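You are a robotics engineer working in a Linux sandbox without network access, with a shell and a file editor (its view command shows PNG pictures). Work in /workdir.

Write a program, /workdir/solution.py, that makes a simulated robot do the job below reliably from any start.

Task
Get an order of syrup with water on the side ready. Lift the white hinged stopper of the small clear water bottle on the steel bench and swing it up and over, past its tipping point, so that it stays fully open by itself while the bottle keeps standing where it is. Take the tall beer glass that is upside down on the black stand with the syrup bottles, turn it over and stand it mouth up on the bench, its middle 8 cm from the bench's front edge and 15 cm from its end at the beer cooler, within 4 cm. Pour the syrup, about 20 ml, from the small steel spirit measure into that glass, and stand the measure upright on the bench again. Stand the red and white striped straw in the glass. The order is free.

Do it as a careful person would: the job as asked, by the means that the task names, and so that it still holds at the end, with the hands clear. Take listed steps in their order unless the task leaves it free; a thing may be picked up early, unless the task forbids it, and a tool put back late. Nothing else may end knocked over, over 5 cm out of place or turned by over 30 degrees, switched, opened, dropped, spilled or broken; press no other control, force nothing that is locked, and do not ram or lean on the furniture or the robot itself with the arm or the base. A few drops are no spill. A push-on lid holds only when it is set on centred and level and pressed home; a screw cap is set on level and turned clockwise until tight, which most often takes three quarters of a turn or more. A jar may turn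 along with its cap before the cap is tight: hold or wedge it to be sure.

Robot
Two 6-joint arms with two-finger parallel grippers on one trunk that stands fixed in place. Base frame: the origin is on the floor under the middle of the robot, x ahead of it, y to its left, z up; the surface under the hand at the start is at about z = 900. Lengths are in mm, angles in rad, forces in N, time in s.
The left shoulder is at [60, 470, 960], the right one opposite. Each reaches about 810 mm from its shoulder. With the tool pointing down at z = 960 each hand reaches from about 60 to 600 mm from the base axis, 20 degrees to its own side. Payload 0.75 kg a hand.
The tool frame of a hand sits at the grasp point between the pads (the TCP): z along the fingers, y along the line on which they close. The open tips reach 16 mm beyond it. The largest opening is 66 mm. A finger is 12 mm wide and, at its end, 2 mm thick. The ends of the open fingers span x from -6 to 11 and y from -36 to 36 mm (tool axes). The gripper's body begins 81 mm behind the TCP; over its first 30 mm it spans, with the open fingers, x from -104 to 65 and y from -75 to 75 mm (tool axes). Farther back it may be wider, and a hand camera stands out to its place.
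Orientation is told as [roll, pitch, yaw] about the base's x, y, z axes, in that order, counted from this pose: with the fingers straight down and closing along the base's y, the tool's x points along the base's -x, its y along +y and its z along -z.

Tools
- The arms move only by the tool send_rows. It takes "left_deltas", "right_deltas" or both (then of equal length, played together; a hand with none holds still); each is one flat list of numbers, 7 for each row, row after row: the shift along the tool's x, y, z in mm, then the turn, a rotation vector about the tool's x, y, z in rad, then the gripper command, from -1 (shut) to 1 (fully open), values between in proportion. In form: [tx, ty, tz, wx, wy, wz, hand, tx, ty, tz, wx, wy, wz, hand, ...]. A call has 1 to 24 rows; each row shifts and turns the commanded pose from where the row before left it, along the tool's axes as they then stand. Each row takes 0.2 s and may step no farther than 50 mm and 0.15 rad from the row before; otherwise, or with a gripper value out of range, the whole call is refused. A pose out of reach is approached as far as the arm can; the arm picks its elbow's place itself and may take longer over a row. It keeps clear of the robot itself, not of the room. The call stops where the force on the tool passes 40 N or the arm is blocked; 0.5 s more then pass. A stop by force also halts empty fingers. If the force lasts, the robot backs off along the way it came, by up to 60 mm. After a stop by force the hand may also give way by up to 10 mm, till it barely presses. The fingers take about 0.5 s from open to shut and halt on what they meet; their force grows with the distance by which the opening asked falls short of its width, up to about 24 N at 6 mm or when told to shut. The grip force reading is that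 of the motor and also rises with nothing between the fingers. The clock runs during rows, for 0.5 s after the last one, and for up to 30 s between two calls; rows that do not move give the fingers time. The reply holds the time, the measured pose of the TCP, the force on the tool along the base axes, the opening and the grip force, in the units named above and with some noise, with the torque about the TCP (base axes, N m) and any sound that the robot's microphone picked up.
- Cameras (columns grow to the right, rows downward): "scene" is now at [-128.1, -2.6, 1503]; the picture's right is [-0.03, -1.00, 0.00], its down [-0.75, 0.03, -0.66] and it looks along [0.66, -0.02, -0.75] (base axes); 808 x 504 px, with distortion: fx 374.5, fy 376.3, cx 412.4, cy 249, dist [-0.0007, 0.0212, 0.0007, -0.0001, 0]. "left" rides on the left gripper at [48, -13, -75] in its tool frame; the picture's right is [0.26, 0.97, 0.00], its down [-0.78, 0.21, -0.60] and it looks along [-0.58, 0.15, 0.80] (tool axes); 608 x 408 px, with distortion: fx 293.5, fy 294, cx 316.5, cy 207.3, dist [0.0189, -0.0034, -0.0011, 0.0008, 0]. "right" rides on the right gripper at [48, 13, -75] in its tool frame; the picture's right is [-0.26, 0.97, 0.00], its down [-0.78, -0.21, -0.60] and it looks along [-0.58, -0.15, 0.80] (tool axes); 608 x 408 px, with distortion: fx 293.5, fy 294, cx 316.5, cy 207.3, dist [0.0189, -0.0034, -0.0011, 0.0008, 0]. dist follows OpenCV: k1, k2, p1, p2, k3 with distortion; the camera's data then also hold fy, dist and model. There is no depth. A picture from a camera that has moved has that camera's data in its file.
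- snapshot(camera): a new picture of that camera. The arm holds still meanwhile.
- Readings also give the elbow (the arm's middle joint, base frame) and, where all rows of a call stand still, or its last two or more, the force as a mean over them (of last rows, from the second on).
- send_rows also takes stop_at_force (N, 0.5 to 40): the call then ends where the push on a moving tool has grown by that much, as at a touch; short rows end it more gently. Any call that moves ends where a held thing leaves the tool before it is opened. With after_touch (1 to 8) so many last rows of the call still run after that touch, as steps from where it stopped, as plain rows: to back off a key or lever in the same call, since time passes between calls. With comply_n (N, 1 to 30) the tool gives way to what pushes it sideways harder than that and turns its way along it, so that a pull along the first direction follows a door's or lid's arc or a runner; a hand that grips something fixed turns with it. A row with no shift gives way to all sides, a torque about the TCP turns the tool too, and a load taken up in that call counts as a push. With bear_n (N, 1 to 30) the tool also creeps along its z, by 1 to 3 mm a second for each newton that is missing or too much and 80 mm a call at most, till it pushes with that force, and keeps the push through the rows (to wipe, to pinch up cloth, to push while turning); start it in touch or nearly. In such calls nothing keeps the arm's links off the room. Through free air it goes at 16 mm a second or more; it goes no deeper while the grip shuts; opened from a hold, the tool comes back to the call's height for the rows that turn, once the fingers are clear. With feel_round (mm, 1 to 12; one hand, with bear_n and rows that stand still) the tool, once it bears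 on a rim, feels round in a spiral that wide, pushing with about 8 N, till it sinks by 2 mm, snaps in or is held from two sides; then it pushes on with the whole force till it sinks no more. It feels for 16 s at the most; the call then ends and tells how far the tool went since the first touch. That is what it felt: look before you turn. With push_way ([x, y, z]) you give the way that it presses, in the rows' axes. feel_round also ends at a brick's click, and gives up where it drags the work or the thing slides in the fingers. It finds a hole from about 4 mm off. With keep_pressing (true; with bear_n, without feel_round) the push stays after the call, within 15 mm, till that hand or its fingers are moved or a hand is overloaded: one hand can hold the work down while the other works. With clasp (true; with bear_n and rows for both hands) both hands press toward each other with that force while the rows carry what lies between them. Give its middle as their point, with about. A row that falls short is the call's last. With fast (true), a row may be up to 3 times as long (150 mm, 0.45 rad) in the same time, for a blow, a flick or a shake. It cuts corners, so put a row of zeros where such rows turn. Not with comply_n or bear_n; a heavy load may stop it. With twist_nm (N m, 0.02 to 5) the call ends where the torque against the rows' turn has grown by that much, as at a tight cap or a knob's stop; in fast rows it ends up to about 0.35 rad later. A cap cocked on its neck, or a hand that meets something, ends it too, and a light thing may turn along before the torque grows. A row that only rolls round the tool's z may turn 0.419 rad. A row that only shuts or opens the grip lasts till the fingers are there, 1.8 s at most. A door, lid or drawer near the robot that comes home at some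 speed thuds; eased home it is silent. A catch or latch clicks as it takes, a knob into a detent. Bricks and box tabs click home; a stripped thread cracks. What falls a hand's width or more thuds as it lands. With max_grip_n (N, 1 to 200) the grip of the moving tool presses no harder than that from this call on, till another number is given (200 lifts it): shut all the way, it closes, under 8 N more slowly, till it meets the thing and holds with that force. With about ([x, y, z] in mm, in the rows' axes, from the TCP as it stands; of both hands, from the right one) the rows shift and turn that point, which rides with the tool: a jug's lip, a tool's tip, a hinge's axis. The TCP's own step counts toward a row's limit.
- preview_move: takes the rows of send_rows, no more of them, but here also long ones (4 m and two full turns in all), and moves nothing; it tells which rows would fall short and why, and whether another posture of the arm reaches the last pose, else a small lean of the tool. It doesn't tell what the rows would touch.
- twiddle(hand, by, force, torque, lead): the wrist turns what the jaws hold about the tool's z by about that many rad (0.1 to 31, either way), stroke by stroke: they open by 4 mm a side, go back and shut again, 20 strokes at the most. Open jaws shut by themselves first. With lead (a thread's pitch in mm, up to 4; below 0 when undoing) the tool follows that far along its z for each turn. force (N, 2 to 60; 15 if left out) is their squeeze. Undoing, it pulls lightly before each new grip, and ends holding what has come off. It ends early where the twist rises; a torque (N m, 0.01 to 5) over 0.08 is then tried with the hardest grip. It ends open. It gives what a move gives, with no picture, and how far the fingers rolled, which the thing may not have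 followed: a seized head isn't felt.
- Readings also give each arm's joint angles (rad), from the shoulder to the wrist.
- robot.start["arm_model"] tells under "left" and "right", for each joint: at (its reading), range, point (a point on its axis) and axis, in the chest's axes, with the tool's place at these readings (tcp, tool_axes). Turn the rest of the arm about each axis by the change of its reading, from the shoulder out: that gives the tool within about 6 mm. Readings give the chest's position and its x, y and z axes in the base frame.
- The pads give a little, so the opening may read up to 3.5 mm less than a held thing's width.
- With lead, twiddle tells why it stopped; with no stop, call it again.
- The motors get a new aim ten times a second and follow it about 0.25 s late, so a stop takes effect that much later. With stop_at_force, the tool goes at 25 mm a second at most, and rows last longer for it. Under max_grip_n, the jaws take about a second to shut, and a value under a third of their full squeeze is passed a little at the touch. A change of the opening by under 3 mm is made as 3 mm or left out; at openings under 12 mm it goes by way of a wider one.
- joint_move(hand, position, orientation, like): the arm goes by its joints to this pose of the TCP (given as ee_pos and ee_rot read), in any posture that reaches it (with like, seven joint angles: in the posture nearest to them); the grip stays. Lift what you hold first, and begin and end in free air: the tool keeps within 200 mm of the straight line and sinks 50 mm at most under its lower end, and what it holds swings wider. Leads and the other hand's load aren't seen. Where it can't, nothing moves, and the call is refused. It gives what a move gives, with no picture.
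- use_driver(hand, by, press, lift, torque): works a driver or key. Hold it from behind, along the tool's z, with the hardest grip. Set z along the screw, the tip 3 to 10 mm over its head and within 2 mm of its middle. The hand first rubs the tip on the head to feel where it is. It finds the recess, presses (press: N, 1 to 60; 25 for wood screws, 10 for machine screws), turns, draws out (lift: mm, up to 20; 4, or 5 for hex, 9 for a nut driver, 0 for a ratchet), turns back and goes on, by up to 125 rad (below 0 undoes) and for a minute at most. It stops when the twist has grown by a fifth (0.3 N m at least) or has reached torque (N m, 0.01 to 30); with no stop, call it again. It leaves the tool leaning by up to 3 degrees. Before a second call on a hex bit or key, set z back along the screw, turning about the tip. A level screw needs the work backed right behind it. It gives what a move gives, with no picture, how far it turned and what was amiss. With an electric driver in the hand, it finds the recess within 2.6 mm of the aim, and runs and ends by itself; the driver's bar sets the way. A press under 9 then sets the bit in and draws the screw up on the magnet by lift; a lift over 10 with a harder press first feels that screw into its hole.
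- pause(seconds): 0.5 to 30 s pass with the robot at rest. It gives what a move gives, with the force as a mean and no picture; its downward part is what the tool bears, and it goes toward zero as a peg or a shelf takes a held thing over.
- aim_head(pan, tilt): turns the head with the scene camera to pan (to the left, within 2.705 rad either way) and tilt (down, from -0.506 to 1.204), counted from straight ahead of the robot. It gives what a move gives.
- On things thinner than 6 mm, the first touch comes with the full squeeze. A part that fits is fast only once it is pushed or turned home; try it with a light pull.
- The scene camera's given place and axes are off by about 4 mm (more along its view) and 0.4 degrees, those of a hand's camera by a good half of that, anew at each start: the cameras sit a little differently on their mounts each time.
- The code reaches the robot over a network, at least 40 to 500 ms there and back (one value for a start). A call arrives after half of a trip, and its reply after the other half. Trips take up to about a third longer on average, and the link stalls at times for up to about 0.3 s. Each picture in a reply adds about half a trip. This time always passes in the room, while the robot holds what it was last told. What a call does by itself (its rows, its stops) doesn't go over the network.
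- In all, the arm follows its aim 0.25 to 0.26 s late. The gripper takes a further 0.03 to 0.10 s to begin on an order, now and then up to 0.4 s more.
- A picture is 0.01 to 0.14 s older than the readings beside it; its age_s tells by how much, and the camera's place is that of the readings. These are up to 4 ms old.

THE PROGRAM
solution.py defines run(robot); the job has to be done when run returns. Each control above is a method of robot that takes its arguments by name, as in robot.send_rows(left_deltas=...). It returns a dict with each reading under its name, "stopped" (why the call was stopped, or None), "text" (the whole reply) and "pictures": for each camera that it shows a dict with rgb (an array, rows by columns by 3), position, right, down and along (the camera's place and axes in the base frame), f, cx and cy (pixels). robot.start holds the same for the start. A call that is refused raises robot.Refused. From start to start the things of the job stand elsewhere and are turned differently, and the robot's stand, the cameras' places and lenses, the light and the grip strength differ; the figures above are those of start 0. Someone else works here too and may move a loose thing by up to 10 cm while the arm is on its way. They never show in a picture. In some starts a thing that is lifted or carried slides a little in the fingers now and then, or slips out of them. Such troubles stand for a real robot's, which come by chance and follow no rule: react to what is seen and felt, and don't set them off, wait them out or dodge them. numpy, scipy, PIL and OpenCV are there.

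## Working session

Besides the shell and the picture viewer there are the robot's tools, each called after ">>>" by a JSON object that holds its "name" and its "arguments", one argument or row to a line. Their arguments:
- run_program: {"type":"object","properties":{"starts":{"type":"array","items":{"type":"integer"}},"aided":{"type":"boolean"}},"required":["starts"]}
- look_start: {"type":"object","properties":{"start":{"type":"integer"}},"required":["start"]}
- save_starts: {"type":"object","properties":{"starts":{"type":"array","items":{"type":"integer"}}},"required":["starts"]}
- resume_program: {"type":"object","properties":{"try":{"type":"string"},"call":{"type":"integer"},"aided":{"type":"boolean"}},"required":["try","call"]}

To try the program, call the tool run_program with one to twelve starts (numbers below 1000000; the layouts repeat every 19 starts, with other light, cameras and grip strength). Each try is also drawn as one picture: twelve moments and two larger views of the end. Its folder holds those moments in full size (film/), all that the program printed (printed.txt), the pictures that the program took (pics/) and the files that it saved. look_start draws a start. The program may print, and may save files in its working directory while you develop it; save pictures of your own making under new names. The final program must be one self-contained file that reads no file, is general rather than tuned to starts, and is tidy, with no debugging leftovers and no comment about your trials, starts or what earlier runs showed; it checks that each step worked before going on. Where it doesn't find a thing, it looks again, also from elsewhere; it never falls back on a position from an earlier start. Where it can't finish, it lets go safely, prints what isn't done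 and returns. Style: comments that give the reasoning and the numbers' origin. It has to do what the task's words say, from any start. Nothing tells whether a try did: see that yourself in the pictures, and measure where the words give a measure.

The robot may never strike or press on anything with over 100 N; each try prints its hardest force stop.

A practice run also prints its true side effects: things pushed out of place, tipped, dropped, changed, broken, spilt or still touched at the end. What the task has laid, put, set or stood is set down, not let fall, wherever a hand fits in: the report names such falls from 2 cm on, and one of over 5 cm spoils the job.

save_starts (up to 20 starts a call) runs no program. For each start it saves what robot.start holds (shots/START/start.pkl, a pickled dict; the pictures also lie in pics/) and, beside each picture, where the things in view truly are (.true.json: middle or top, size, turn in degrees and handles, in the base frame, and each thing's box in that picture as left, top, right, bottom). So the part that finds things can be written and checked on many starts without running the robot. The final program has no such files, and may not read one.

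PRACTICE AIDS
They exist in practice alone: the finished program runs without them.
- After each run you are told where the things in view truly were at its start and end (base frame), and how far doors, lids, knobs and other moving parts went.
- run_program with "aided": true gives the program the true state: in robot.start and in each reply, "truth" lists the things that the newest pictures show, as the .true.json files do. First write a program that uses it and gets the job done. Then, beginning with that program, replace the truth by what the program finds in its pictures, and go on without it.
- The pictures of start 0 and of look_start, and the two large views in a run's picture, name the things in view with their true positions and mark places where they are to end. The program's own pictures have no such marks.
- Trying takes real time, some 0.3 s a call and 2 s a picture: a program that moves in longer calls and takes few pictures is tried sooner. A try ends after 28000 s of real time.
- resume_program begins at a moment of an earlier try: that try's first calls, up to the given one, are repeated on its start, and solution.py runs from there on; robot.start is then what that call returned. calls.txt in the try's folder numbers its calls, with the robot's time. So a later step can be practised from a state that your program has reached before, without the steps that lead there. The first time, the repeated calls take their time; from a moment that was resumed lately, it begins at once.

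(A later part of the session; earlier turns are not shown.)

View /workdir/pics/m0.png

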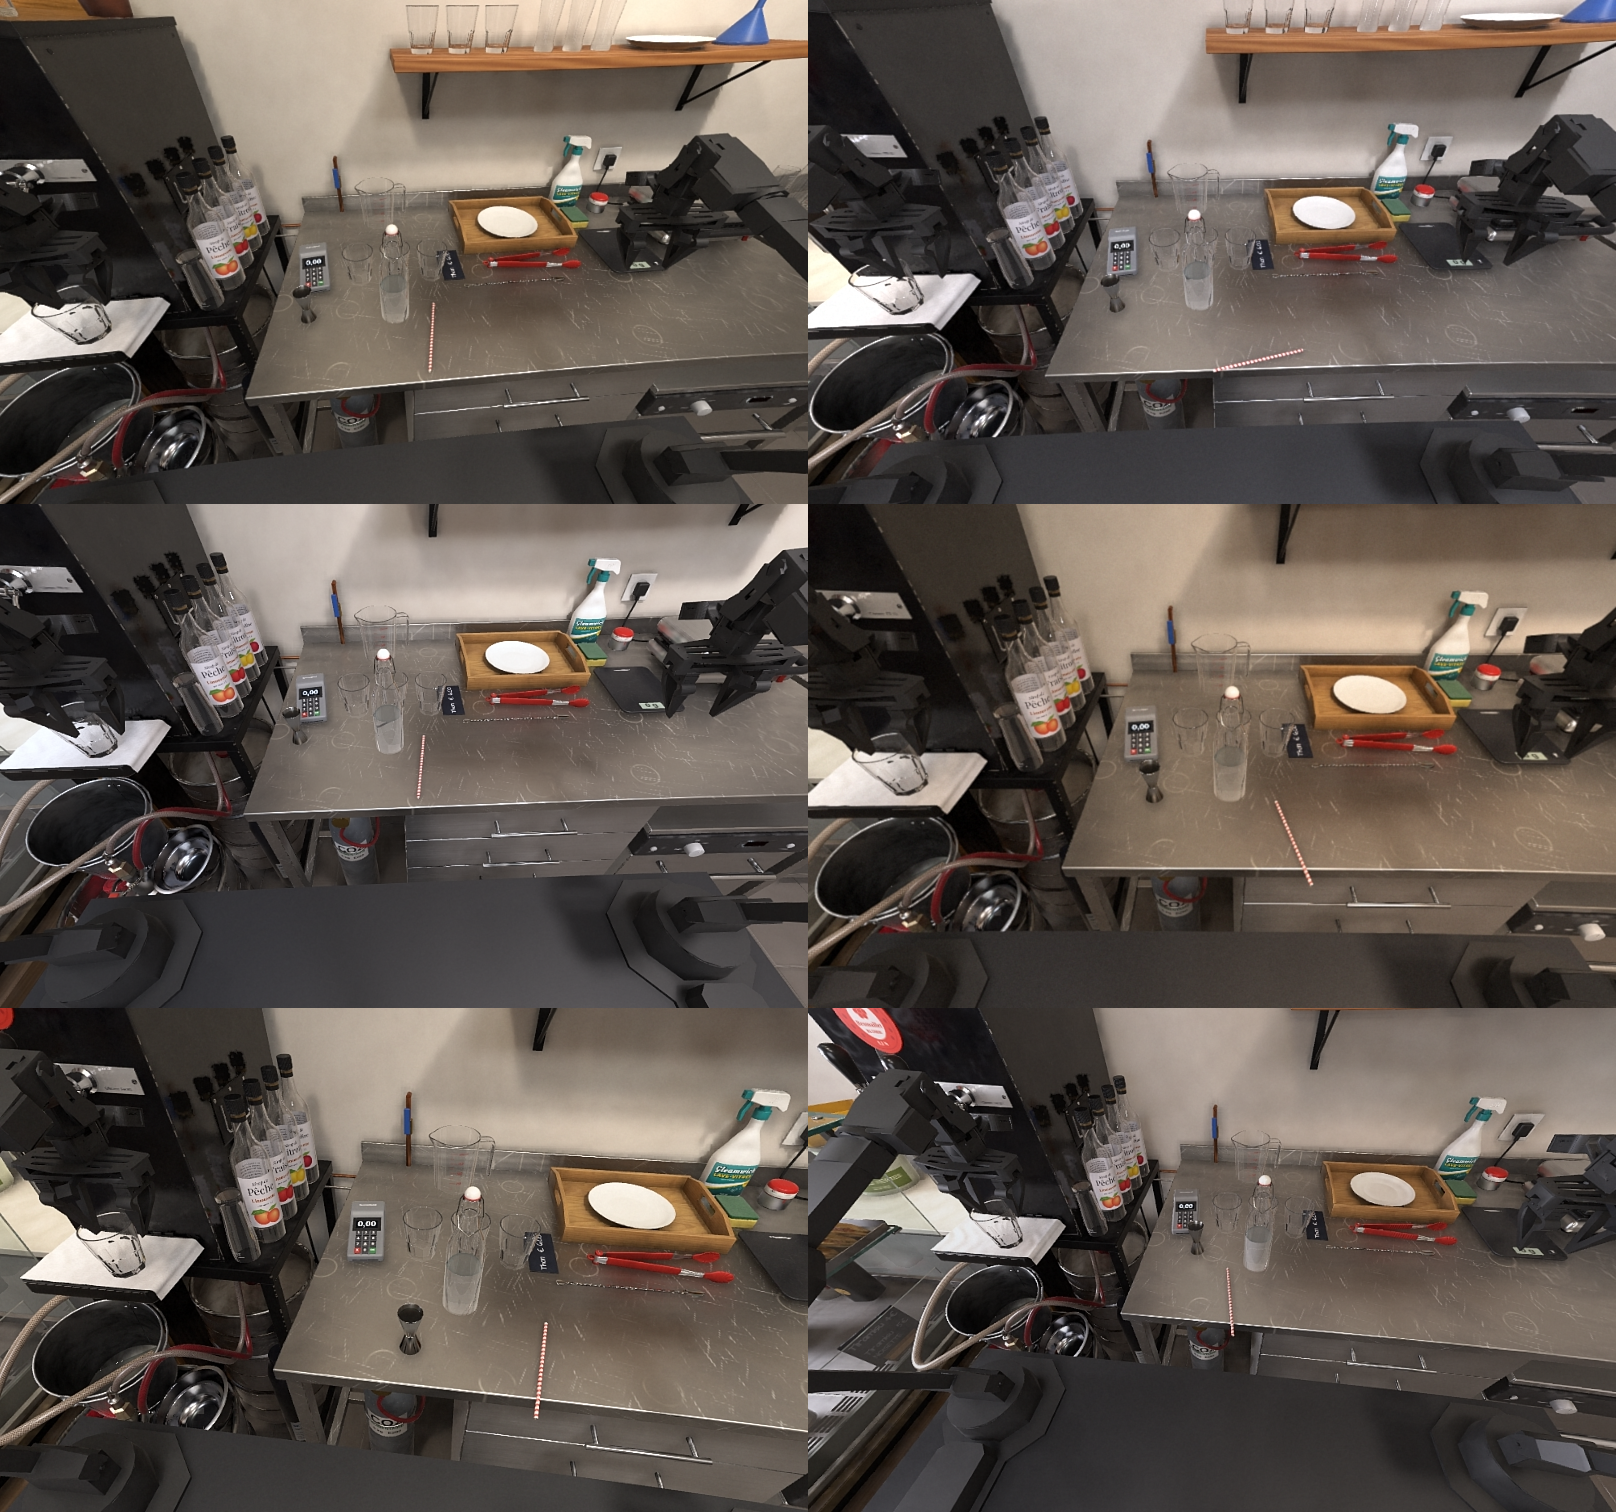

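View /workdir/pics/m1.png

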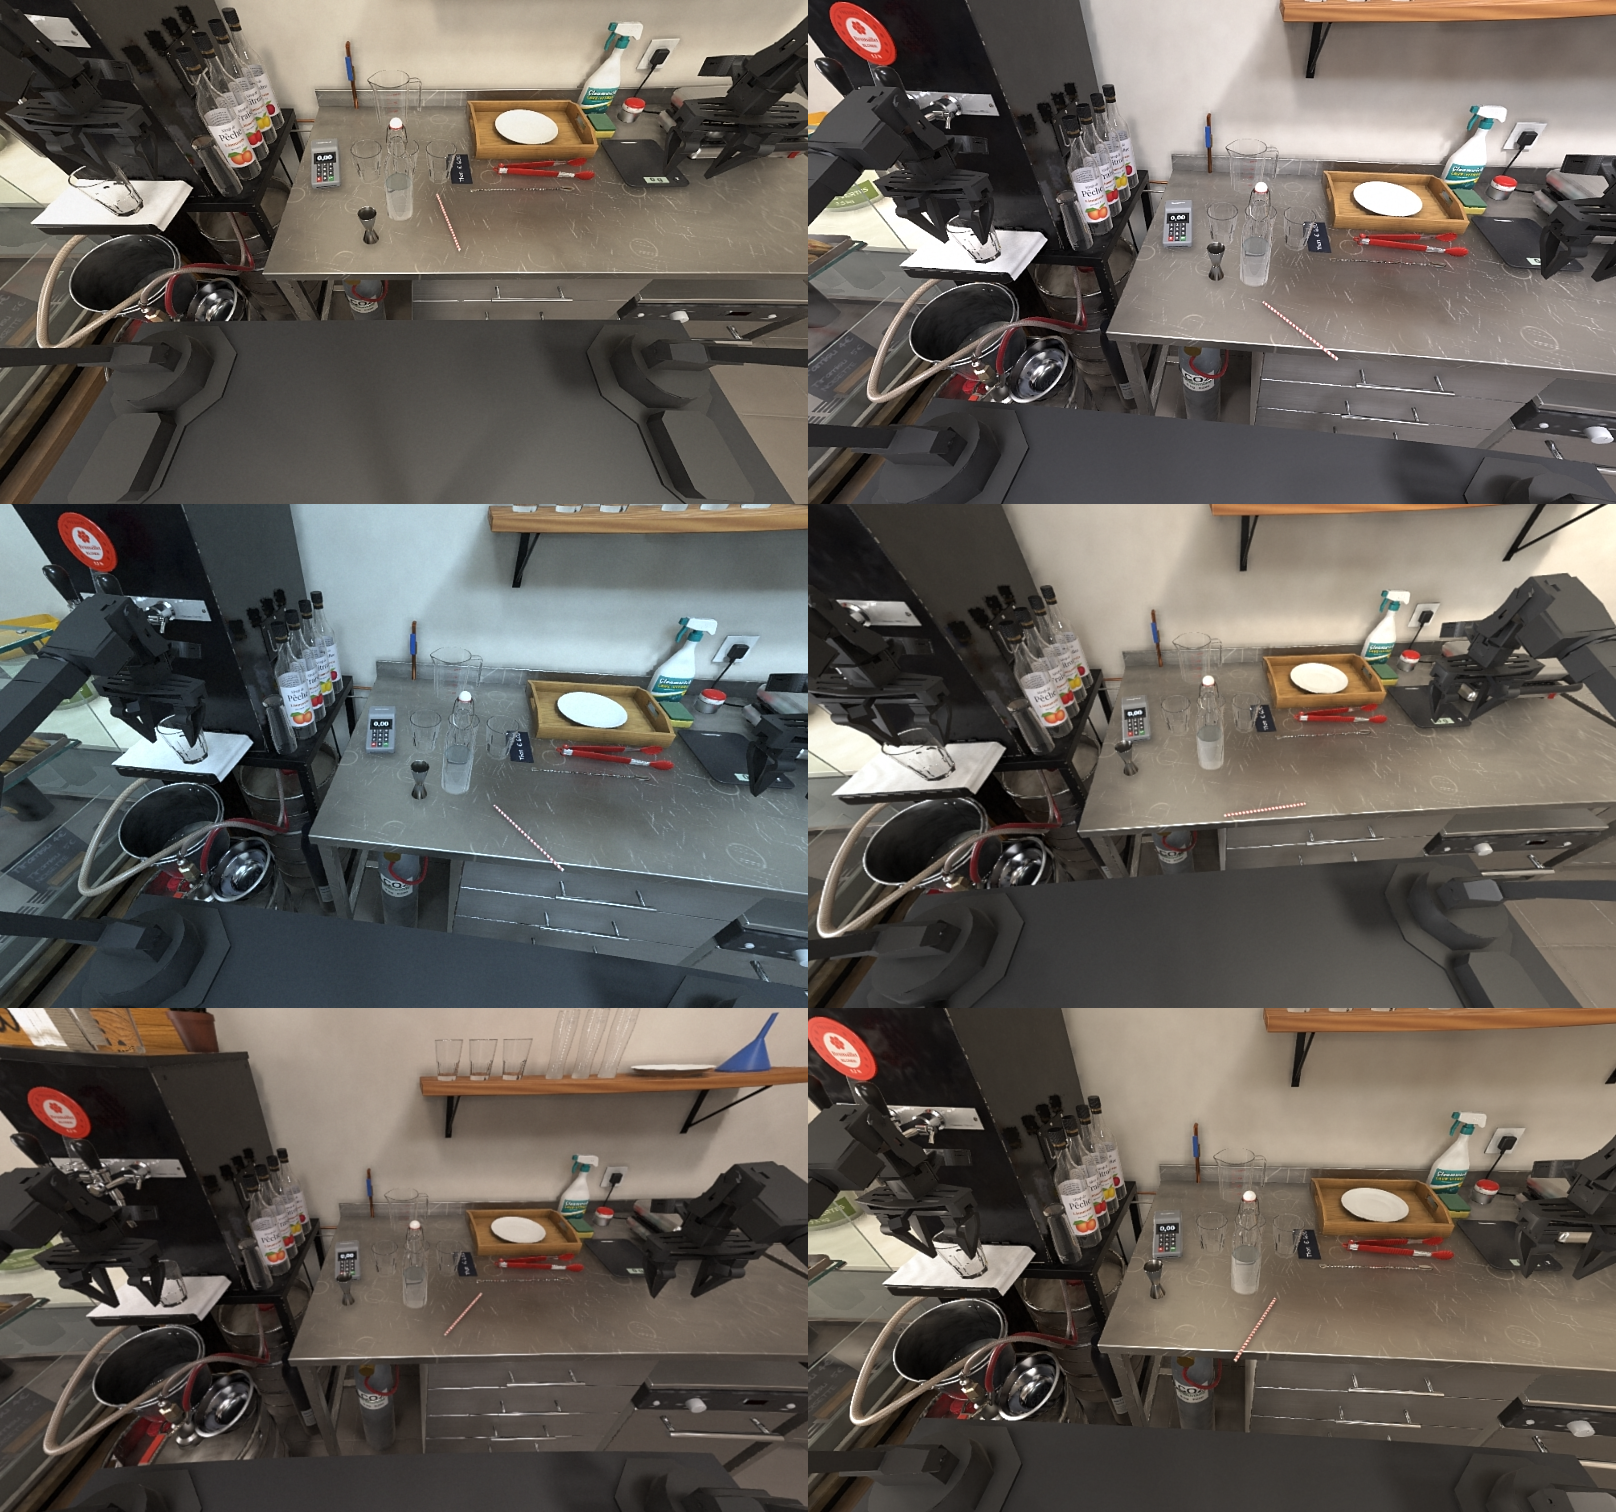

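```bash
cd /workdir; mkdir -p dev; cat > dev/geo.py <<'E'
import numpy as np, cv2, pickle, json
from PIL import Image
def cam_R(p):
    R=np.array([p['right'],p['down'],p['along']],float).T
    u,s,vt=np.linalg.svd(R); return u@vt
def K(p): return np.array([[p['f'],0,p['cx']],[0,p.get('fy',p['f']),p['cy']],[0,0,1.]])
def proj(p,X):
    X=np.atleast_2d(np.asarray(X,float)); c=(X-np.asarray(p['position']))@cam_R(p)
    uv,_=cv2.projectPoints(c,np.zeros(3),np.zeros(3),K(p),np.asarray(p['dist'],float)); return uv[:,0]
def ray(p,uv):
    n=cv2.undistortPoints(np.asarray(uv,float).reshape(-1,1,2),K(p),np.asarray(p['dist'],float))[:,0]
    d=np.c_[n,np.ones(len(n))]@cam_R(p).T; return d/np.linalg.norm(d,axis=1)[:,None]
def onz(p,uv,z):
    d=ray(p,uv); o=np.asarray(p['position']); return o+d*((z-o[2])/d[:,2])[:,None]
def onx(p,uv,x):
    d=ray(p,uv); o=np.asarray(p['position']); return o+d*((x-o[0])/d[:,0])[:,None]
def ony(p,uv,y):
    d=ray(p,uv); o=np.asarray(p['position']); return o+d*((y-o[1])/d[:,1])[:,None]
def start(i): return pickle.load(open(f'/workdir/shots/{i}/start.pkl','rb'))
def truth(i):
    T={}
    for c in ('scene','left','right'):
        for t in json.load(open(f'/workdir/shots/{i}/pics/000_{c}.true.json'))['things']: T.setdefault(t['name'],t)
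    return T
def loadpic(path):
    p=json.load(open(path.replace('.png','.json'))); p['rgb']=np.array(Image.open(path).convert('RGB')); return p
def crop(rgb,box,s,out,gamma=1.0,grid=0):
    x0,y0,x1,y1=box
    im=cv2.resize(rgb[y0:y1,x0:x1],None,fx=s,fy=s,interpolation=cv2.INTER_CUBIC)
    im=(255*(im/255.)**gamma).astype(np.uint8)
    if grid:
        for x in range((x0//grid+1)*grid,x1,grid):
            X=int((x-x0+.5)*s); cv2.line(im,(X,0),(X,8),(255,255,0),1); cv2.putText(im,str(x),(X-10,20),0,.4,(255,255,0),1)
        for y in range((y0//grid+1)*grid,y1,grid):
            Y=int((y-y0+.5)*s); cv2.line(im,(0,Y),(8,Y),(255,255,0),1); cv2.putText(im,str(y),(10,Y+4),0,.4,(255,255,0),1)
    if out: Image.fromarray(im).save(out)
    return im
E
cd dev; python3 -c "
from geo import *
np.set_printoptions(precision=0,suppress=True)
p=start(0)['pictures']['scene']
c=lambda u,v:(150+u/4-.5,20+v/4-.5)
print('bench corner',onz(p,[c(515,1163),c(1600,1145),c(705,385)],900))
print('stand corner',onz(p,[c(440,828),c(130,828),c(588,390)],900))
print('cooler foot',onz(p,[c(245,795),c(145,800)],900))
print('tumblers',onz(p,[c(975,700),c(1305,700),c(1145,700)],900))
print('card reader',onz(p,[c(715,755),c(845,750),c(700,530)],900))
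print('bottle foot',onz(p,[c(1085,870),c(1200,870),c(1140,903)],900))
print('trunk',onz(p,[(200,375),(400,369),(600,363)],900))
p=start(9)['pictures']['scene']
crop(p['rgb'],(0,0,400,400),3,'../pics/a.png',0.6,20)
"
```

```text
bench corner [[ 258.  236.  900.]
 [ 251. -275.  900.]
 [ 961.  231.  900.]]
stand corner [[481. 323. 900.]
 [487. 497. 900.]
 [956. 320. 900.]]
cooler foot [[512. 441. 900.]
 [509. 497. 900.]]
tumblers [[ 581.   21.  900.]
 [ 574. -182.  900.]
 [ 577.  -84.  900.]]
card reader [[537. 175. 900.]
 [538.  98. 900.]
 [766. 211. 900.]]
bottle foot [[ 436.  -40.  900.]
 [ 434. -103.  900.]
 [ 411.  -69.  900.]]
trunk [[ 138.  339.  900.]
 [ 137.    9.  900.]
 [ 136. -329.  900.]]
```

View /workdir/pics/a.png

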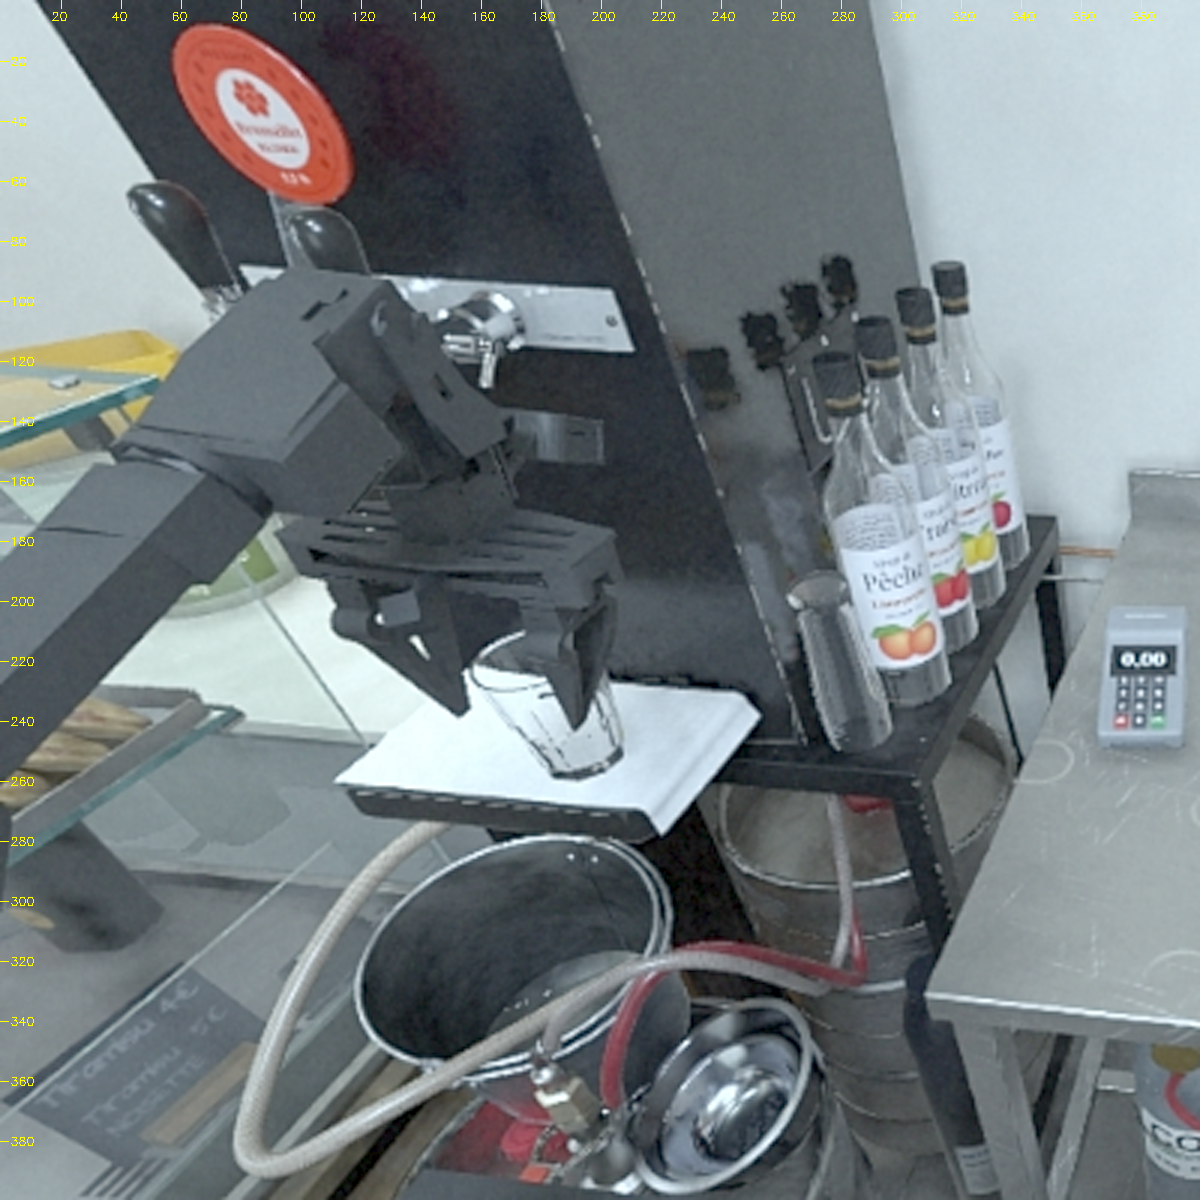

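```bash
cd /workdir; cat > solution.py <<'E'
import numpy as np, time, pickle, os
def show(tag,r):
    print(tag,'t',r['time_s'],r['right_ee_pos'],r['right_ee_rot'],r['right_force'],r['right_finger_gap'],r['stopped'],list(r.get('pictures',{})))
def run(robot):
    print([m for m in dir(robot) if not m.startswith('_')], os.getcwd())
    show('start',robot.start)
    for i in range(3):
        r=robot.send_rows(right_deltas=[0,0,0,0,0,0,1]); show('zero',r)
    print(r['text']); print(list(r))
    r=robot.send_rows(right_deltas=[0,25,0,0,0,0,1]*4); show('y+100',r)
    for i in range(2):
        r=robot.send_rows(right_deltas=[0,0,0,0,0,0,1]); show('zero',r)
    r=robot.pause(seconds=1); show('pause',r)
    for i in range(5):
        r=robot.send_rows(right_deltas=[0,2,0,0,0,0,1]); show('y+2',r)
    for i in range(5):
        r=robot.send_rows(right_deltas=[0,0,-2,0,0,0,1]); show('up 2',r)
    r=robot.send_rows(right_deltas=[-25,0,0,0,0,0,1]*8); show('x+200',r)
    for i in range(2):
        r=robot.send_rows(right_deltas=[0,0,0,0,0,0,1]); show('zero',r)
    r=robot.send_rows(right_deltas=[0,0,25,0,0,0,1]*4); show('down 100',r)
    for i in range(2):
        r=robot.send_rows(right_deltas=[0,0,0,0,0,0,1]); show('zero',r)
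    r=robot.send_rows(right_deltas=[0,0,-25,0,0,0,1]*4); show('up 100',r)
    r=robot.send_rows(right_deltas=[25,0,0,0,0,0,1]*8); show('x-200',r)
    r=robot.send_rows(right_deltas=[0,0,0,0,0,0,0]); show('half',r)
    r=robot.send_rows(right_deltas=[0,0,0,0,0,0,-1]); show('shut',r); print(r['text'])
    r=robot.snapshot(camera='right'); show('snap',r); print(r['text'], list(r))
    r=robot.preview_move(right_deltas=[-900,0,0,0,0,0,-1]); print(r)
    r=robot.aim_head(pan=0.3,tilt=0.7); show('head',r); print(r['text'])
    r=robot.joint_move(hand='right',position=[350,-300,1150],orientation=[0,-0.8,0.5]); show('jm',r); print(r['text'])
    for i in range(2):
        r=robot.send_rows(right_deltas=[0,0,0,0,0,0,1]); show('zero',r)
    print(r.get('truth'))
E
```

```text
(no output)
```

>>> {"name": "run_program", "arguments": {
  "starts": [0],
  "aided": true
}}

```text
start 0: the program crashed; ended at 38 s after 28 calls; force stops 0; side effects: none; picture: runs/003_start0/film.png
truly, at the start (base frame, mm): swing stopper middle [448.0, -70.0, 1143.0], turned to 0.0 degrees (shut 0.0, open 125.0); tall beer glass middle [538.0, 401.0, 979.0], turned 75.0 degrees; steel work bench top [620.0, -510.0, 900.0], turned -90.0 degrees; spirit measure middle [501.0, 23.0, 944.0], turned -48.0 degrees; paper straw middle [313.0, -32.0, 903.0], turned -31.0 degrees; black steel stand middle [733.0, 570.0, 450.0], turned -90.0 degrees; water flow lever middle [435.0, 513.0, 1274.0], turned to 80.0 degrees (shut 0.0, open 90.0); faceted tumbler middle [396.0, 551.0, 1021.0], turned -80.0 degrees; paper towel middle [419.0, 588.0, 971.0], its own corners [[346.0, 725.0, 973.0], [346.0, 469.0, 947.0], [492.0, 462.0, 950.0], [492.0, 725.0, 974.0]], 96% lying open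; drip tray grid middle [419.0, 601.0, 970.0], turned -90.0 degrees; syrup bottle cap middle [616.0, 381.0, 1206.0], turned -48.0 degrees; bar spoon middle [535.0, -410.0, 904.0], turned -90.0 degrees; peach syrup bottle middle [616.0, 381.0, 1058.0], turned -48.0 degrees; braided beer hose middle [402.0, 462.0, 768.0]; tongs middle [625.0, -486.0, 915.0], turned -90.0 degrees; bucket bail middle [356.0, 595.0, 771.0], turned to -0.0 degrees (shut 0.0, open 170.0)
truly, at the end (base frame, mm): swing stopper middle [448.0, -70.0, 1143.0], turned to 0.0 degrees (shut 0.0, open 125.0); tall beer glass middle [538.0, 401.0, 979.0], turned 75.0 degrees; steel work bench top [620.0, -510.0, 900.0], turned -90.0 degrees; spirit measure middle [501.0, 23.0, 944.0], turned -48.0 degrees; paper straw middle [313.0, -32.0, 903.0], turned -31.0 degrees; black steel stand middle [733.0, 570.0, 450.0], turned -90.0 degrees; water flow lever middle [435.0, 513.0, 1274.0], turned to 80.0 degrees (shut 0.0, open 90.0); faceted tumbler middle [396.0, 551.0, 1021.0], turned -80.0 degrees; paper towel middle [419.0, 588.0, 971.0], its own corners [[346.0, 725.0, 973.0], [346.0, 469.0, 947.0], [492.0, 462.0, 950.0], [492.0, 725.0, 974.0]], 96% lying open; drip tray grid middle [419.0, 601.0, 970.0], turned -90.0 degrees; syrup bottle cap middle [616.0, 381.0, 1206.0], turned -48.0 degrees; peach syrup bottle middle [616.0, 381.0, 1058.0], turned -48.0 degrees; bar spoon middle [535.0, -410.0, 904.0], turned -90.0 degrees; small water bottle middle [450.0, -70.0, 1023.0], turned -90.0 degrees; braided beer hose middle [402.0, 462.0, 768.0]; bucket bail middle [356.0, 595.0, 771.0], turned to -0.0 degrees (shut 0.0, open 170.0)
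truly, parts that move: swing stopper turns from 0 (shut) to 125 (open) degrees: 0 at the start, 0 to 0 on the way, 0 at the end; water flow lever turns from 0 (shut) to 90 (open) degrees: 80 at the start, 80 to 80 on the way, 80 at the end; bucket bail turns from 0 (shut) to 170 (open) degrees: -0 at the start, -0 to -0 on the way, -0 at the end; top drawer slides from 0 (shut) to 475 (open) mm: 0 at the start, 0 to 0 on the way, 0 at the end
.2, -360.6, 1168.3] [-0.002, 0.003, -0.003] [-8.8, -4.5, -11.6] 65.9 None []
x+200 t 23.6 [489.9, -358.5, 1166.5] [0.004, -0.007, -0.002] [-24.2, -5.7, -23.6] 65.9 None []
zero t 24.8 [490.1, -358.5, 1167.1] [0.003, -0.011, -0.001] [-23.4, -4.8, -22.2] 65.9 None []
zero t 25.9 [490.2, -358.5, 1167.1] [0.003, -0.011, -0.001] [-21.4, -4.1, -21.4] 65.9 None []
down 100 t 27.8 [491.5, -358.5, 1053.0] [-0.01, 0.037, -0.002] [22.6, 6.3, 6.8] 65.9 None []
zero t 28.9 [491.4, -358.6, 1052.5] [-0.01, 0.035, -0.002] [21.7, 5.7, 5.9] 65.9 None []
zero t 30.1 [491.2, -358.7, 1052.6] [-0.01, 0.035, -0.002] [20.1, 5.7, 6.5] 65.9 None []
up 100 t 32.0 [488.2, -360.4, 1164.3] [0.0, 0.004, -0.003] [-22.7, -5.6, -17.1] 65.9 None []
x-200 t 34.6 [292.8, -357.3, 1163.9] [-0.009, 0.014, -0.002] [11.1, 4.0, 9.8] 65.9 None []
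half t 35.9 [291.5, -357.1, 1162.7] [-0.012, 0.016, 0.002] [12.2, 3.9, 11.3] 33.0 None []
shut t 37.3 [291.3, -357.0, 1162.8] [-0.011, 0.016, -0.002] [10.5, 5.7, 9.0] 0.0 None []
time_s: 37.3
left_ee_pos: [300.4, 469.9, 1157.7]
left_ee_rot: [0.002, 0.01, 0.002]
left_force: [-0.8, 0.1, 0.1]
left_mean force: [-1.21, -0.28, -1.03]
left_torque: [-0.03, 0.0, 0.0]
left_finger_gap: 65.9
left_grasp_force: 0.1
left_joint angles: [0.002, -0.335, 0.0, 1.585, -0.002, 1.902, 0.003]
left_elbow: [18.1, 470.0, 1262.9]
right_ee_pos: [291.3, -357.0, 1162.8]
right_ee_rot: [-0.011, 0.016, -0.002]
right_force: [10.5, 5.7, 9.0]
right_mean force: [11.0, 5.32, 9.4]
right_torque: [-0.22, 0.25, 0.02]
right_finger_gap: 0.0
right_grasp_force: 18.4
right_joint angles: [0.457, -0.271, 0.0, 1.51, -0.002, 1.922, 0.457]
right_elbow: [40.2, -479.9, 1264.9]
right joints allow a turn about the tool's z of: [2.443, -3.491]
chest position: [0.1, 0.0, 960.0]
chest axes: [[1.0, 0.0, 0.0], [0.0, 1.0, 0.0], [0.0, 0.0, 1.0]]
head pan, tilt: [-0.033, 0.85]
Traceback (most recent call last):
  File "solution.py", line 28, in run
    r=robot.snapshot(camera='right'); show('snap',r); print(r['text'], list(r))
                                      ~~~~^^^^^^^^^^
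  File "solution.py", line 3, in show
    print(tag,'t',r['time_s'],r['right_ee_pos'],r['right_ee_rot'],r['right_force'],r['right_finger_gap'],r['stopped'],list(r.get('pictures',{})))
                  ~^^^^^^^^^^
KeyError: 'time_s'
```

```bash
cd /workdir; ls -R runs/003_start0; head -60 runs/003_start0/printed.txt | cut -c1-400; head -5 runs/003_start0/calls.txt
```

```text
runs/003_start0:
calls.txt
film
film.png
pics
printed.txt
solution.py

runs/003_start0/film:
00_0s.png
01_5s.png
02_5s.png
03_11s.png
04_16s.png
05_16s.png
06_24s.png
07_24s.png
08_29s.png
09_35s.png
10_35s.png
11_38s.png

runs/003_start0/pics:
000_left.json
000_left.png
000_right.json
000_right.png
000_scene.json
000_scene.png
034_right.json
034_right.png
['Refused', 'start'] /workdir/runs/003_start0
start t 0.0 [300.3, -470.0, 1158.7] [0.002, 0.006, -0.003] [0.2, -0.9, 1.4] 65.9 None ['scene', 'right', 'left']
zero t 1.0 [300.3, -470.0, 1158.7] [0.002, 0.006, -0.003] [-0.8, -0.9, -2.0] 65.9 None []
zero t 2.2 [300.2, -470.0, 1158.7] [0.002, 0.006, -0.003] [-1.1, -0.3, -2.5] 65.9 None []
zero t 3.4 [300.2, -470.0, 1158.7] [0.002, 0.006, -0.003] [-0.6, 0.1, -1.7] 65.9 None []
time_s: 3.4
left_ee_pos: [300.5, 469.9, 1157.5]
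left_ee_rot: [0.002, 0.009, 0.002]
left_force: [-0.5, -0.2, -1.5]
left_mean force: [-0.55, -0.17, -0.86]
left_torque: [0.01, -0.19, 0.02]
left_finger_gap: 65.9
left_grasp_force: 0.0
left_joint angles: [0.002, -0.335, 0.0, 1.587, -0.002, 1.901, 0.002]
left_elbow: [17.0, 470.0, 1263.0]
right_ee_pos: [300.2, -470.0, 1158.7]
right_ee_rot: [0.002, 0.006, -0.003]
right_force: [-0.6, 0.1, -1.7]
right_mean force: [-0.69, -0.23, -1.68]
right_torque: [-0.02, -0.28, 0.03]
right_finger_gap: 65.9
right_grasp_force: 0.1
right_joint angles: [-0.002, -0.337, 0.0, 1.583, 0.002, 1.902, 0.002]
right_elbow: [17.0, -470.1, 1262.8]
right joints allow a turn about the tool's z of: [2.967, -2.967]
chest position: [0.1, 0.0, 960.0]
chest axes: [[1.0, 0.0, 0.0], [0.0, 1.0, 0.0], [0.0, 0.0, 1.0]]
head pan, tilt: [-0.033, 0.85]
['stopped', 'text', 'time_s', 'left_ee_pos', 'left_ee_rot', 'left_force', 'left_mean force', 'left_torque', 'left_finger_gap', 'left_grasp_force', 'left_joint angles', 'left_elbow', 'right_ee_pos', 'right_ee_rot', 'right_force', 'right_mean force', 'right_torque', 'right_finger_gap', 'right_grasp_force', 'right_joint angles', 'right_elbow', "right joints allow a turn about the tool's z of", 'chest
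y+100 t 5.2 [297.6, -372.7, 1159.6] [-0.004, 0.009, -0.003] [-9.5, -4.7, -10.1] 65.9 None []
zero t 6.3 [297.6, -371.8, 1159.9] [-0.004, 0.007, -0.002] [-9.6, -4.8, -9.3] 65.9 None []
zero t 7.5 [297.7, -371.7, 1160.1] [-0.004, 0.007, -0.002] [-8.7, -5.8, -7.8] 65.9 None []
pause t 9.4 [298.0, -371.6, 1160.4] [-0.002, 0.005, -0.002] [-6.4, -3.4, -6.8] 65.9 None []
y+2 t 10.6 [298.2, -369.9, 1159.7] [-0.004, 0.008, -0.004] [-8.0, -5.4, -6.9] 65.9 None []
y+2 t 11.8 [298.6, -367.7, 1159.3] [-0.004, 0.008, -0.004] [-10.3, -5.1, -11.4] 65.9 None []
y+2 t 13.0 [298.2, -366.0, 1159.5] [-0.004, 0.008, -0.004] [-7.4, -4.5, -7.5] 65.9 None []
y+2 t 14.1 [298.6, -364.3, 1159.1] [-0.004, 0.01, -0.002] [-8.9, -5.3, -8.8] 65.9 None []
y+2 t 15.2 [297.8, -362.2, 1159.2] [-0.004, 0.008, -0.004] [-7.8, -5.8, -7.4] 65.9 None []
up 2 t 16.4 [298.8, -361.3, 1160.7] [-0.002, 0.005, -0.003] [-8.4, -4.9, -11.7] 65.9 None []
up 2 t 17.6 [299.3, -360.7, 1162.8] [-0.002, 0.003, -0.003] [-9.9, -5.6, -12.0] 65.9 None []
up 2 t 18.8 [299.3, -360.6, 1164.9] [-0.002, 0.003, -0.003] [-9.3, -5.4, -12.1] 65.9 None []
up 2 t 19.9 [298.8, -360.6, 1166.3] [-0.002, 0.003, -0.003] [-8.8, -4.9, -12.0] 65.9 None []
up 2 t 21.1 [299.2, -360.6, 1168.3] [-0.002, 0.003, -0.003] [-8.8, -4.5, -11.6] 65.9 None []
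x+200 t 23.6 [489.9, -358.5, 1166.5] [0.004, -0.007, -0.002] [-24.2, -5.7, -23.6] 65.9 None []
zero t 24.8 [490.1, -358.5, 1167.1] [0.003, -0.011, -0.001] [-23.4, -4.8, -22.2] 65.9 None []
zero t 25.9 [490.2, -358.5, 1167.1] [0.003, -0.011, -0.001] [-21.4, -4.1, -21.4] 65.9 None []
down 100 t 27.8 [491.5, -358.5, 1053.0] [-0.01, 0.037, -0.002] [22.6, 6.3, 6.8] 65.9 None []
zero t 28.9 [491.4, -358.6, 1052.5] [-0.01, 0.035, -0.002] [21.7, 5.7, 5.9] 65.9 None []
zero t 30.1 [491.2, -358.7, 1052.6] [-0.01, 0.035, -0.002] [20.1, 5.7, 6.5] 65.9 None []
up 100 t 32.0 [488.2, -360.4, 1164.3] [0.0, 0.004, -0.003] [-22.7, -5.6, -17.1] 65.9 None []
x-200 t 34.6 [292.8, -357.3, 1163.9] [-0.009, 0.014, -0.002] [11.1, 4.0, 9.8] 65.9 None []
half t 35.9 [291.5, -357.1, 1162.7] [-0.012, 0.016, 0.002] [12.2, 3.9, 11.3] 33.0 None []
shut t 37.3 [291.3, -357.0, 1162.8] [-0.011, 0.016, -0.002] [10.5, 5.7, 9.0] 0.0 None []
time_s: 37.3
left_ee_pos: [300.4, 469.9, 1157.7]
left_ee_rot: [0.002, 0.01, 0.002]
left_force: [-0.8, 0.1, 0.1]
left_mean force: [-1.21, -0.28, -1.03]
left_torque: [-0.03, 0.0, 0.0]
left_finger_gap: 65.9
1 1.0 s send_rows
2 2.2 s send_rows
3 3.4 s send_rows
4 5.2 s send_rows
5 6.3 s send_rows
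```

View /workdir/runs/003_start0/film.png

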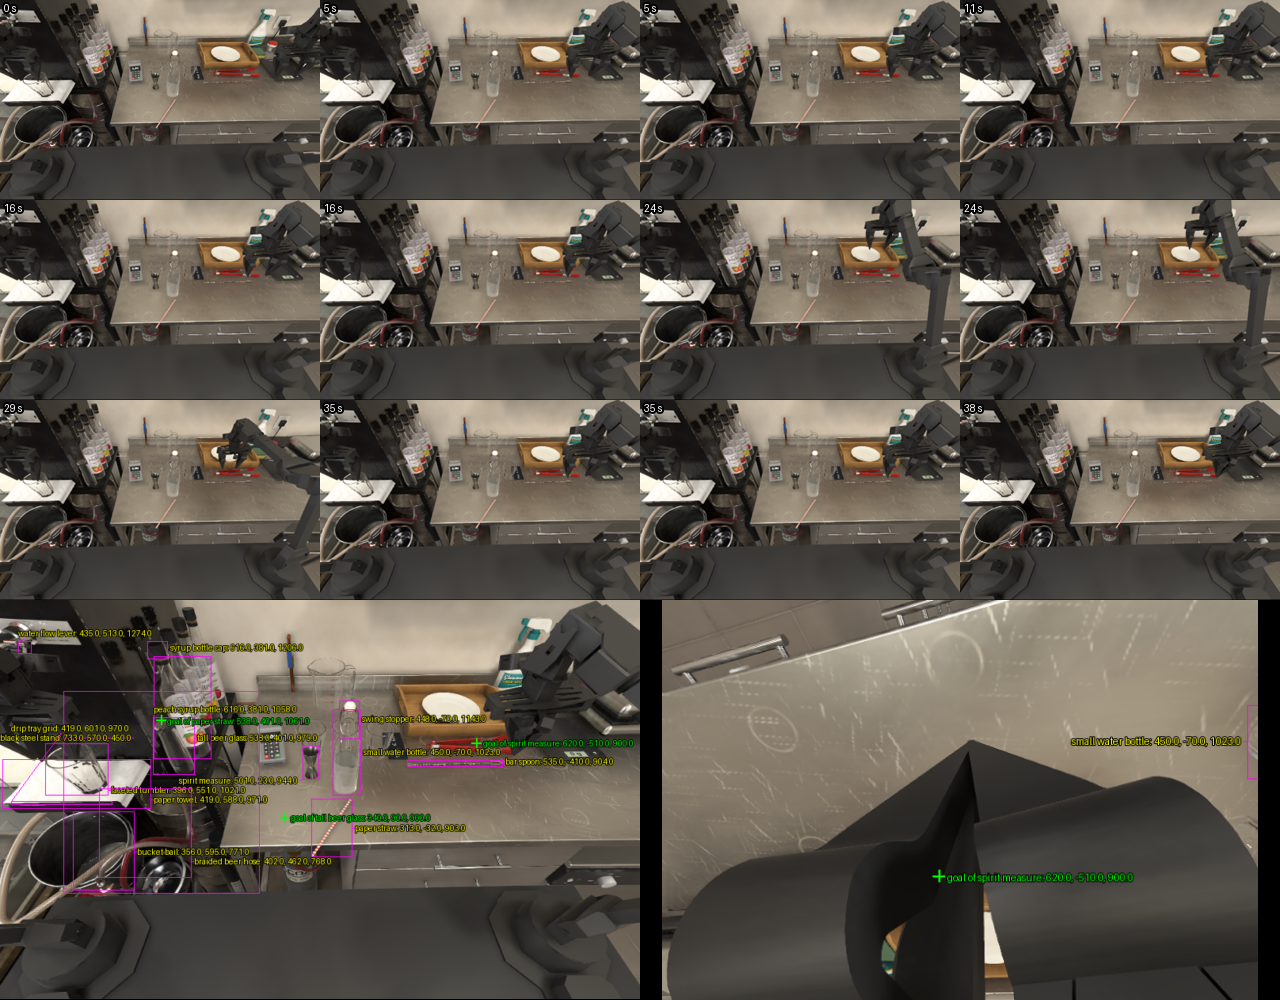

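```bash
cd /workdir; cat > dev/logger.py <<'E'

# ---- development only: logs every call ----
import pickle as _pk
class _Log:
    def __init__(s, robot):
        s._r = robot; s.Refused = robot.Refused; s.start = robot.start; s.log = []; s.tag = ''
        s._add('start', {}, robot.start)
    def _add(s, name, kw, r):
        e = dict(name=name, kw=kw, tag=s.tag, r={k: v for k, v in r.items() if k != 'text' or name in ('preview_move',) or r.get('stopped')})
        if 'pictures' in r:
            e['r']['pictures'] = {c: {k: v for k, v in p.items() if k != 'rgb'} for c, p in r['pictures'].items()}
        with open('log.pkl', 'ab') as f: _pk.dump(e, f)
    def __getattr__(s, name):
        def call(**kw):
            r = getattr(s._r, name)(**kw); s._add(name, kw, r); return r
        return call
E
cat > dev/kin0.py <<'E'
import numpy as np
from scipy.spatial.transform import Rotation as Rot
R0 = np.diag([-1., 1., -1.])
def rotv(v): return Rot.from_rotvec(np.asarray(v, float)).as_matrix()
def logr(R): return Rot.from_matrix(R).as_rotvec()
def rpy2R(e): return Rot.from_euler('xyz', e).as_matrix() @ R0
def R2rpy(R):
    import warnings
    with warnings.catch_warnings():
        warnings.simplefilter('ignore'); return Rot.from_matrix(R @ R0).as_euler('xyz')
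def aimR(yaw, down, roll=0.):
    """deg"""
    return rotv([0,0,np.radians(yaw)]) @ rotv([0,np.radians(down-90),0]) @ R0 @ rotv([0,0,np.radians(roll)])
class Kin:
    def __init__(s, start, side):
        m = start['arm_model'][side]; c = np.array(start['chest position']); s.idx = [0,1,3,4,5,6]
        s.at = np.array(m['at'])[s.idx]; s.rng = np.array(m['range'])[s.idx]
        s.pt = np.array(m['point'])[s.idx] + c; ax = np.array(m['axis'])[s.idx]; s.ax = ax/np.linalg.norm(ax,axis=1)[:,None]
        s.tcp = np.array(m['tcp']) + c; u,_,vt = np.linalg.svd(np.array(m['tool_axes']).T); s.R = u@vt
    def fk(s, q, full=False):
        R = np.eye(3); t = np.zeros(3); P=[]; A=[]
        for i in range(6):
            P.append(R@s.pt[i]+t); A.append(R@s.ax[i])
            Ri = rotv(s.ax[i]*(q[i]-s.at[i])); t = t + R@(s.pt[i]-Ri@s.pt[i]); R = R@Ri
        p = R@s.tcp+t
        if full: return p, R@s.R, np.array(P), np.array(A)
        return p, R@s.R
    def jac(s,q):
        p,R,P,A = s.fk(q,True); return p,R,np.r_[np.cross(A,p-P).T, A.T]
    def ik(s, p, R, q):
        q = np.array(q,float)
        for _ in range(60):
            p0,Rc,J = s.jac(q); e = np.r_[(p-p0)/300, logr(R@Rc.T)]; J[:3]/=300
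            if np.abs(e).max()<1e-5: break
            d = J.T@np.linalg.solve(J@J.T+1e-4*np.eye(6), e); q += d*min(1,.3/np.abs(d).max())
        return q, np.abs(e).max()
E
cat dev/kin0.py dev/logger.py > solution.py; cat >> solution.py <<'E'
def run(robot):
    robot=_Log(robot)
    def mv(d,n): robot.send_rows(right_deltas=(list(np.array(d)/n)+[1])*n)
    for d in ([0,100,0],[-200,0,0],[0,0,100],[0,0,-100],[200,0,0],[0,-100,0]):
        mv(d+[0,0,0],8); mv([0]*6,1)
    for k in range(2):
      for d in ([0,100,0],[-200,0,0],[0,0,100],[0,0,-100],[200,0,0],[0,-100,0]):
        mv(d+[0,0,0],8)
    r=robot.snapshot(camera='right'); print(r['text'], list(r))
    r=robot.preview_move(right_deltas=[-900,0,0,0,0,0,-1]); print(r)
    r=robot.aim_head(pan=0.3,tilt=0.7); print(list(r['pictures']))
    r=robot.joint_move(hand='right',position=[350,-300,1150],orientation=[0,-0.8,0.5]); print(r['text'])
    for i in range(2): mv([0]*6,1)
    mv([0,0,0,0,0,2.5],24);mv([0,0,0,0,0,-2.5],24)
    for i in range(6): mv([0,0,0,0,0,0.01],1)
    for i in range(6): mv([0,0,0,0,0.01,0],1)
    for i in range(6): mv([0,0,0,0.01,0,0],1)
E
cat > dev/lg.py <<'E'
import pickle,glob,sys
import numpy as np
def load(run):
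    L=[]
    with open(f'/workdir/runs/{run}/log.pkl','rb') as f:
        while True:
            try: L.append(pickle.load(f))
            except EOFError: return L
E
```

```text
(no output)
```

>>> {"name": "run_program", "arguments": {
  "starts": [0]
}}

```text
start 0: the program ran to its end; ended at 95 s after 50 calls; force stops 0; side effects: none; picture: runs/004_start0/film.png
truly, at the start (base frame, mm): swing stopper middle [448.0, -70.0, 1143.0], turned to 0.0 degrees (shut 0.0, open 125.0); tall beer glass middle [538.0, 401.0, 979.0], turned 75.0 degrees; steel work bench top [620.0, -510.0, 900.0], turned -90.0 degrees; spirit measure middle [501.0, 23.0, 944.0], turned -48.0 degrees; paper straw middle [313.0, -32.0, 903.0], turned -31.0 degrees; black steel stand middle [733.0, 570.0, 450.0], turned -90.0 degrees; water flow lever middle [435.0, 513.0, 1274.0], turned to 80.0 degrees (shut 0.0, open 90.0); faceted tumbler middle [396.0, 551.0, 1021.0], turned -80.0 degrees; paper towel middle [419.0, 588.0, 971.0], its own corners [[346.0, 725.0, 973.0], [346.0, 469.0, 947.0], [492.0, 462.0, 950.0], [492.0, 725.0, 974.0]], 96% lying open; drip tray grid middle [419.0, 601.0, 970.0], turned -90.0 degrees; syrup bottle cap middle [616.0, 381.0, 1206.0], turned -48.0 degrees; bar spoon middle [535.0, -410.0, 904.0], turned -90.0 degrees; peach syrup bottle middle [616.0, 381.0, 1058.0], turned -48.0 degrees; braided beer hose middle [402.0, 462.0, 768.0]; tongs middle [625.0, -486.0, 915.0], turned -90.0 degrees; bucket bail middle [356.0, 595.0, 771.0], turned to -0.0 degrees (shut 0.0, open 170.0)
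truly, at the end (base frame, mm): swing stopper middle [448.0, -70.0, 1143.0], turned to 0.0 degrees (shut 0.0, open 125.0); tall beer glass middle [538.0, 401.0, 979.0], turned 75.0 degrees; steel work bench top [620.0, -510.0, 900.0], turned -90.0 degrees; spirit measure middle [501.0, 23.0, 944.0], turned -48.0 degrees; paper straw middle [313.0, -32.0, 903.0], turned -31.0 degrees; black steel stand middle [733.0, 570.0, 450.0], turned -90.0 degrees; water flow lever middle [435.0, 513.0, 1274.0], turned to 80.0 degrees (shut 0.0, open 90.0); faceted tumbler middle [396.0, 551.0, 1021.0], turned -80.0 degrees; chilled water tap handle middle [403.0, 548.0, 1339.0], turned to 0.0 degrees (shut 0.0, open 48.0); paper towel middle [419.0, 588.0, 971.0], its own corners [[346.0, 725.0, 973.0], [346.0, 469.0, 947.0], [492.0, 462.0, 950.0], [492.0, 725.0, 974.0]], 96% lying open; drip tray grid middle [419.0, 601.0, 970.0], turned -90.0 degrees; beer tap handle middle [403.0, 633.0, 1345.0], turned to 0.0 degrees (shut 0.0, open 48.0); small water bottle middle [450.0, -70.0, 1023.0], turned -90.0 degrees; bar spoon middle [535.0, -410.0, 904.0], turned -90.0 degrees; syrup bottle cap middle [616.0, 381.0, 1206.0], turned -48.0 degrees; faceted tumbler middle [590.0, -180.0, 949.0], turned -50.0 degrees
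truly, parts that move: swing stopper turns from 0 (shut) to 125 (open) degrees: 0 at the start, 0 to 0 on the way, 0 at the end; water flow lever turns from 0 (shut) to 90 (open) degrees: 80 at the start, 80 to 80 on the way, 80 at the end; bucket bail turns from 0 (shut) to 170 (open) degrees: -0 at the start, -0 to -0 on the way, -0 at the end; top drawer slides from 0 (shut) to 475 (open) mm: 0 at the start, 0 to 0 on the way, 0 at the end; chilled water tap handle turns from 0 (shut) to 48 (open) degrees: 0 at the start, 0 to 0 on the way, 0 at the end; beer tap handle turns from 0 (shut) to 48 (open) degrees: 0 at the start, 0 to 0 on the way, 0 at the end
taken ['stopped', 'text', 'taken', 'pictures']
{'stopped': None, 'text': 'right hand would fall short: row 1 (row 1: joint 5 at its end (1 is at the shoulder); short by 687.0 mm and 0.0 rad; no clear posture reaches the last pose from here)', 'right hand would fall short': 'row 1 (row 1: joint 5 at its end (1 is at the shoulder); short by 687.0 mm and 0.0 rad; no clear posture reaches the last pose from here)', 'pictures': {}}
[]
time_s: 59.0
left_ee_pos: [300.6, 469.8, 1157.6]
left_ee_rot: [0.002, 0.01, 0.002]
left_force: [-0.3, 0.1, 0.2]
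left_torque: [0.05, 0.0, -0.02]
left_finger_gap: 65.9
left_grasp_force: 0.0
left_joint angles: [0.002, -0.333, 0.0, 1.585, -0.002, 1.902, 0.003]
left_elbow: [18.1, 470.0, 1263.0]
right_ee_pos: [353.3, -298.9, 1141.2]
right_ee_rot: [-0.002, -0.768, 0.499]
right_force: [11.3, 5.4, 9.2]
right_torque: [-0.1, 0.31, 0.03]
right_finger_gap: 65.9
right_grasp_force: 0.1
right_joint angles: [0.55, -0.518, 0.0, 1.972, -0.049, 0.922, 0.066]
right_elbow: [-22.9, -520.8, 1249.9]
chest position: [0.1, 0.0, 960.0]
chest axes: [[1.0, 0.0, 0.0], [0.0, 1.0, 0.0], [0.0, 0.0, 1.0]]
head pan, tilt: [0.3, 0.7]
```

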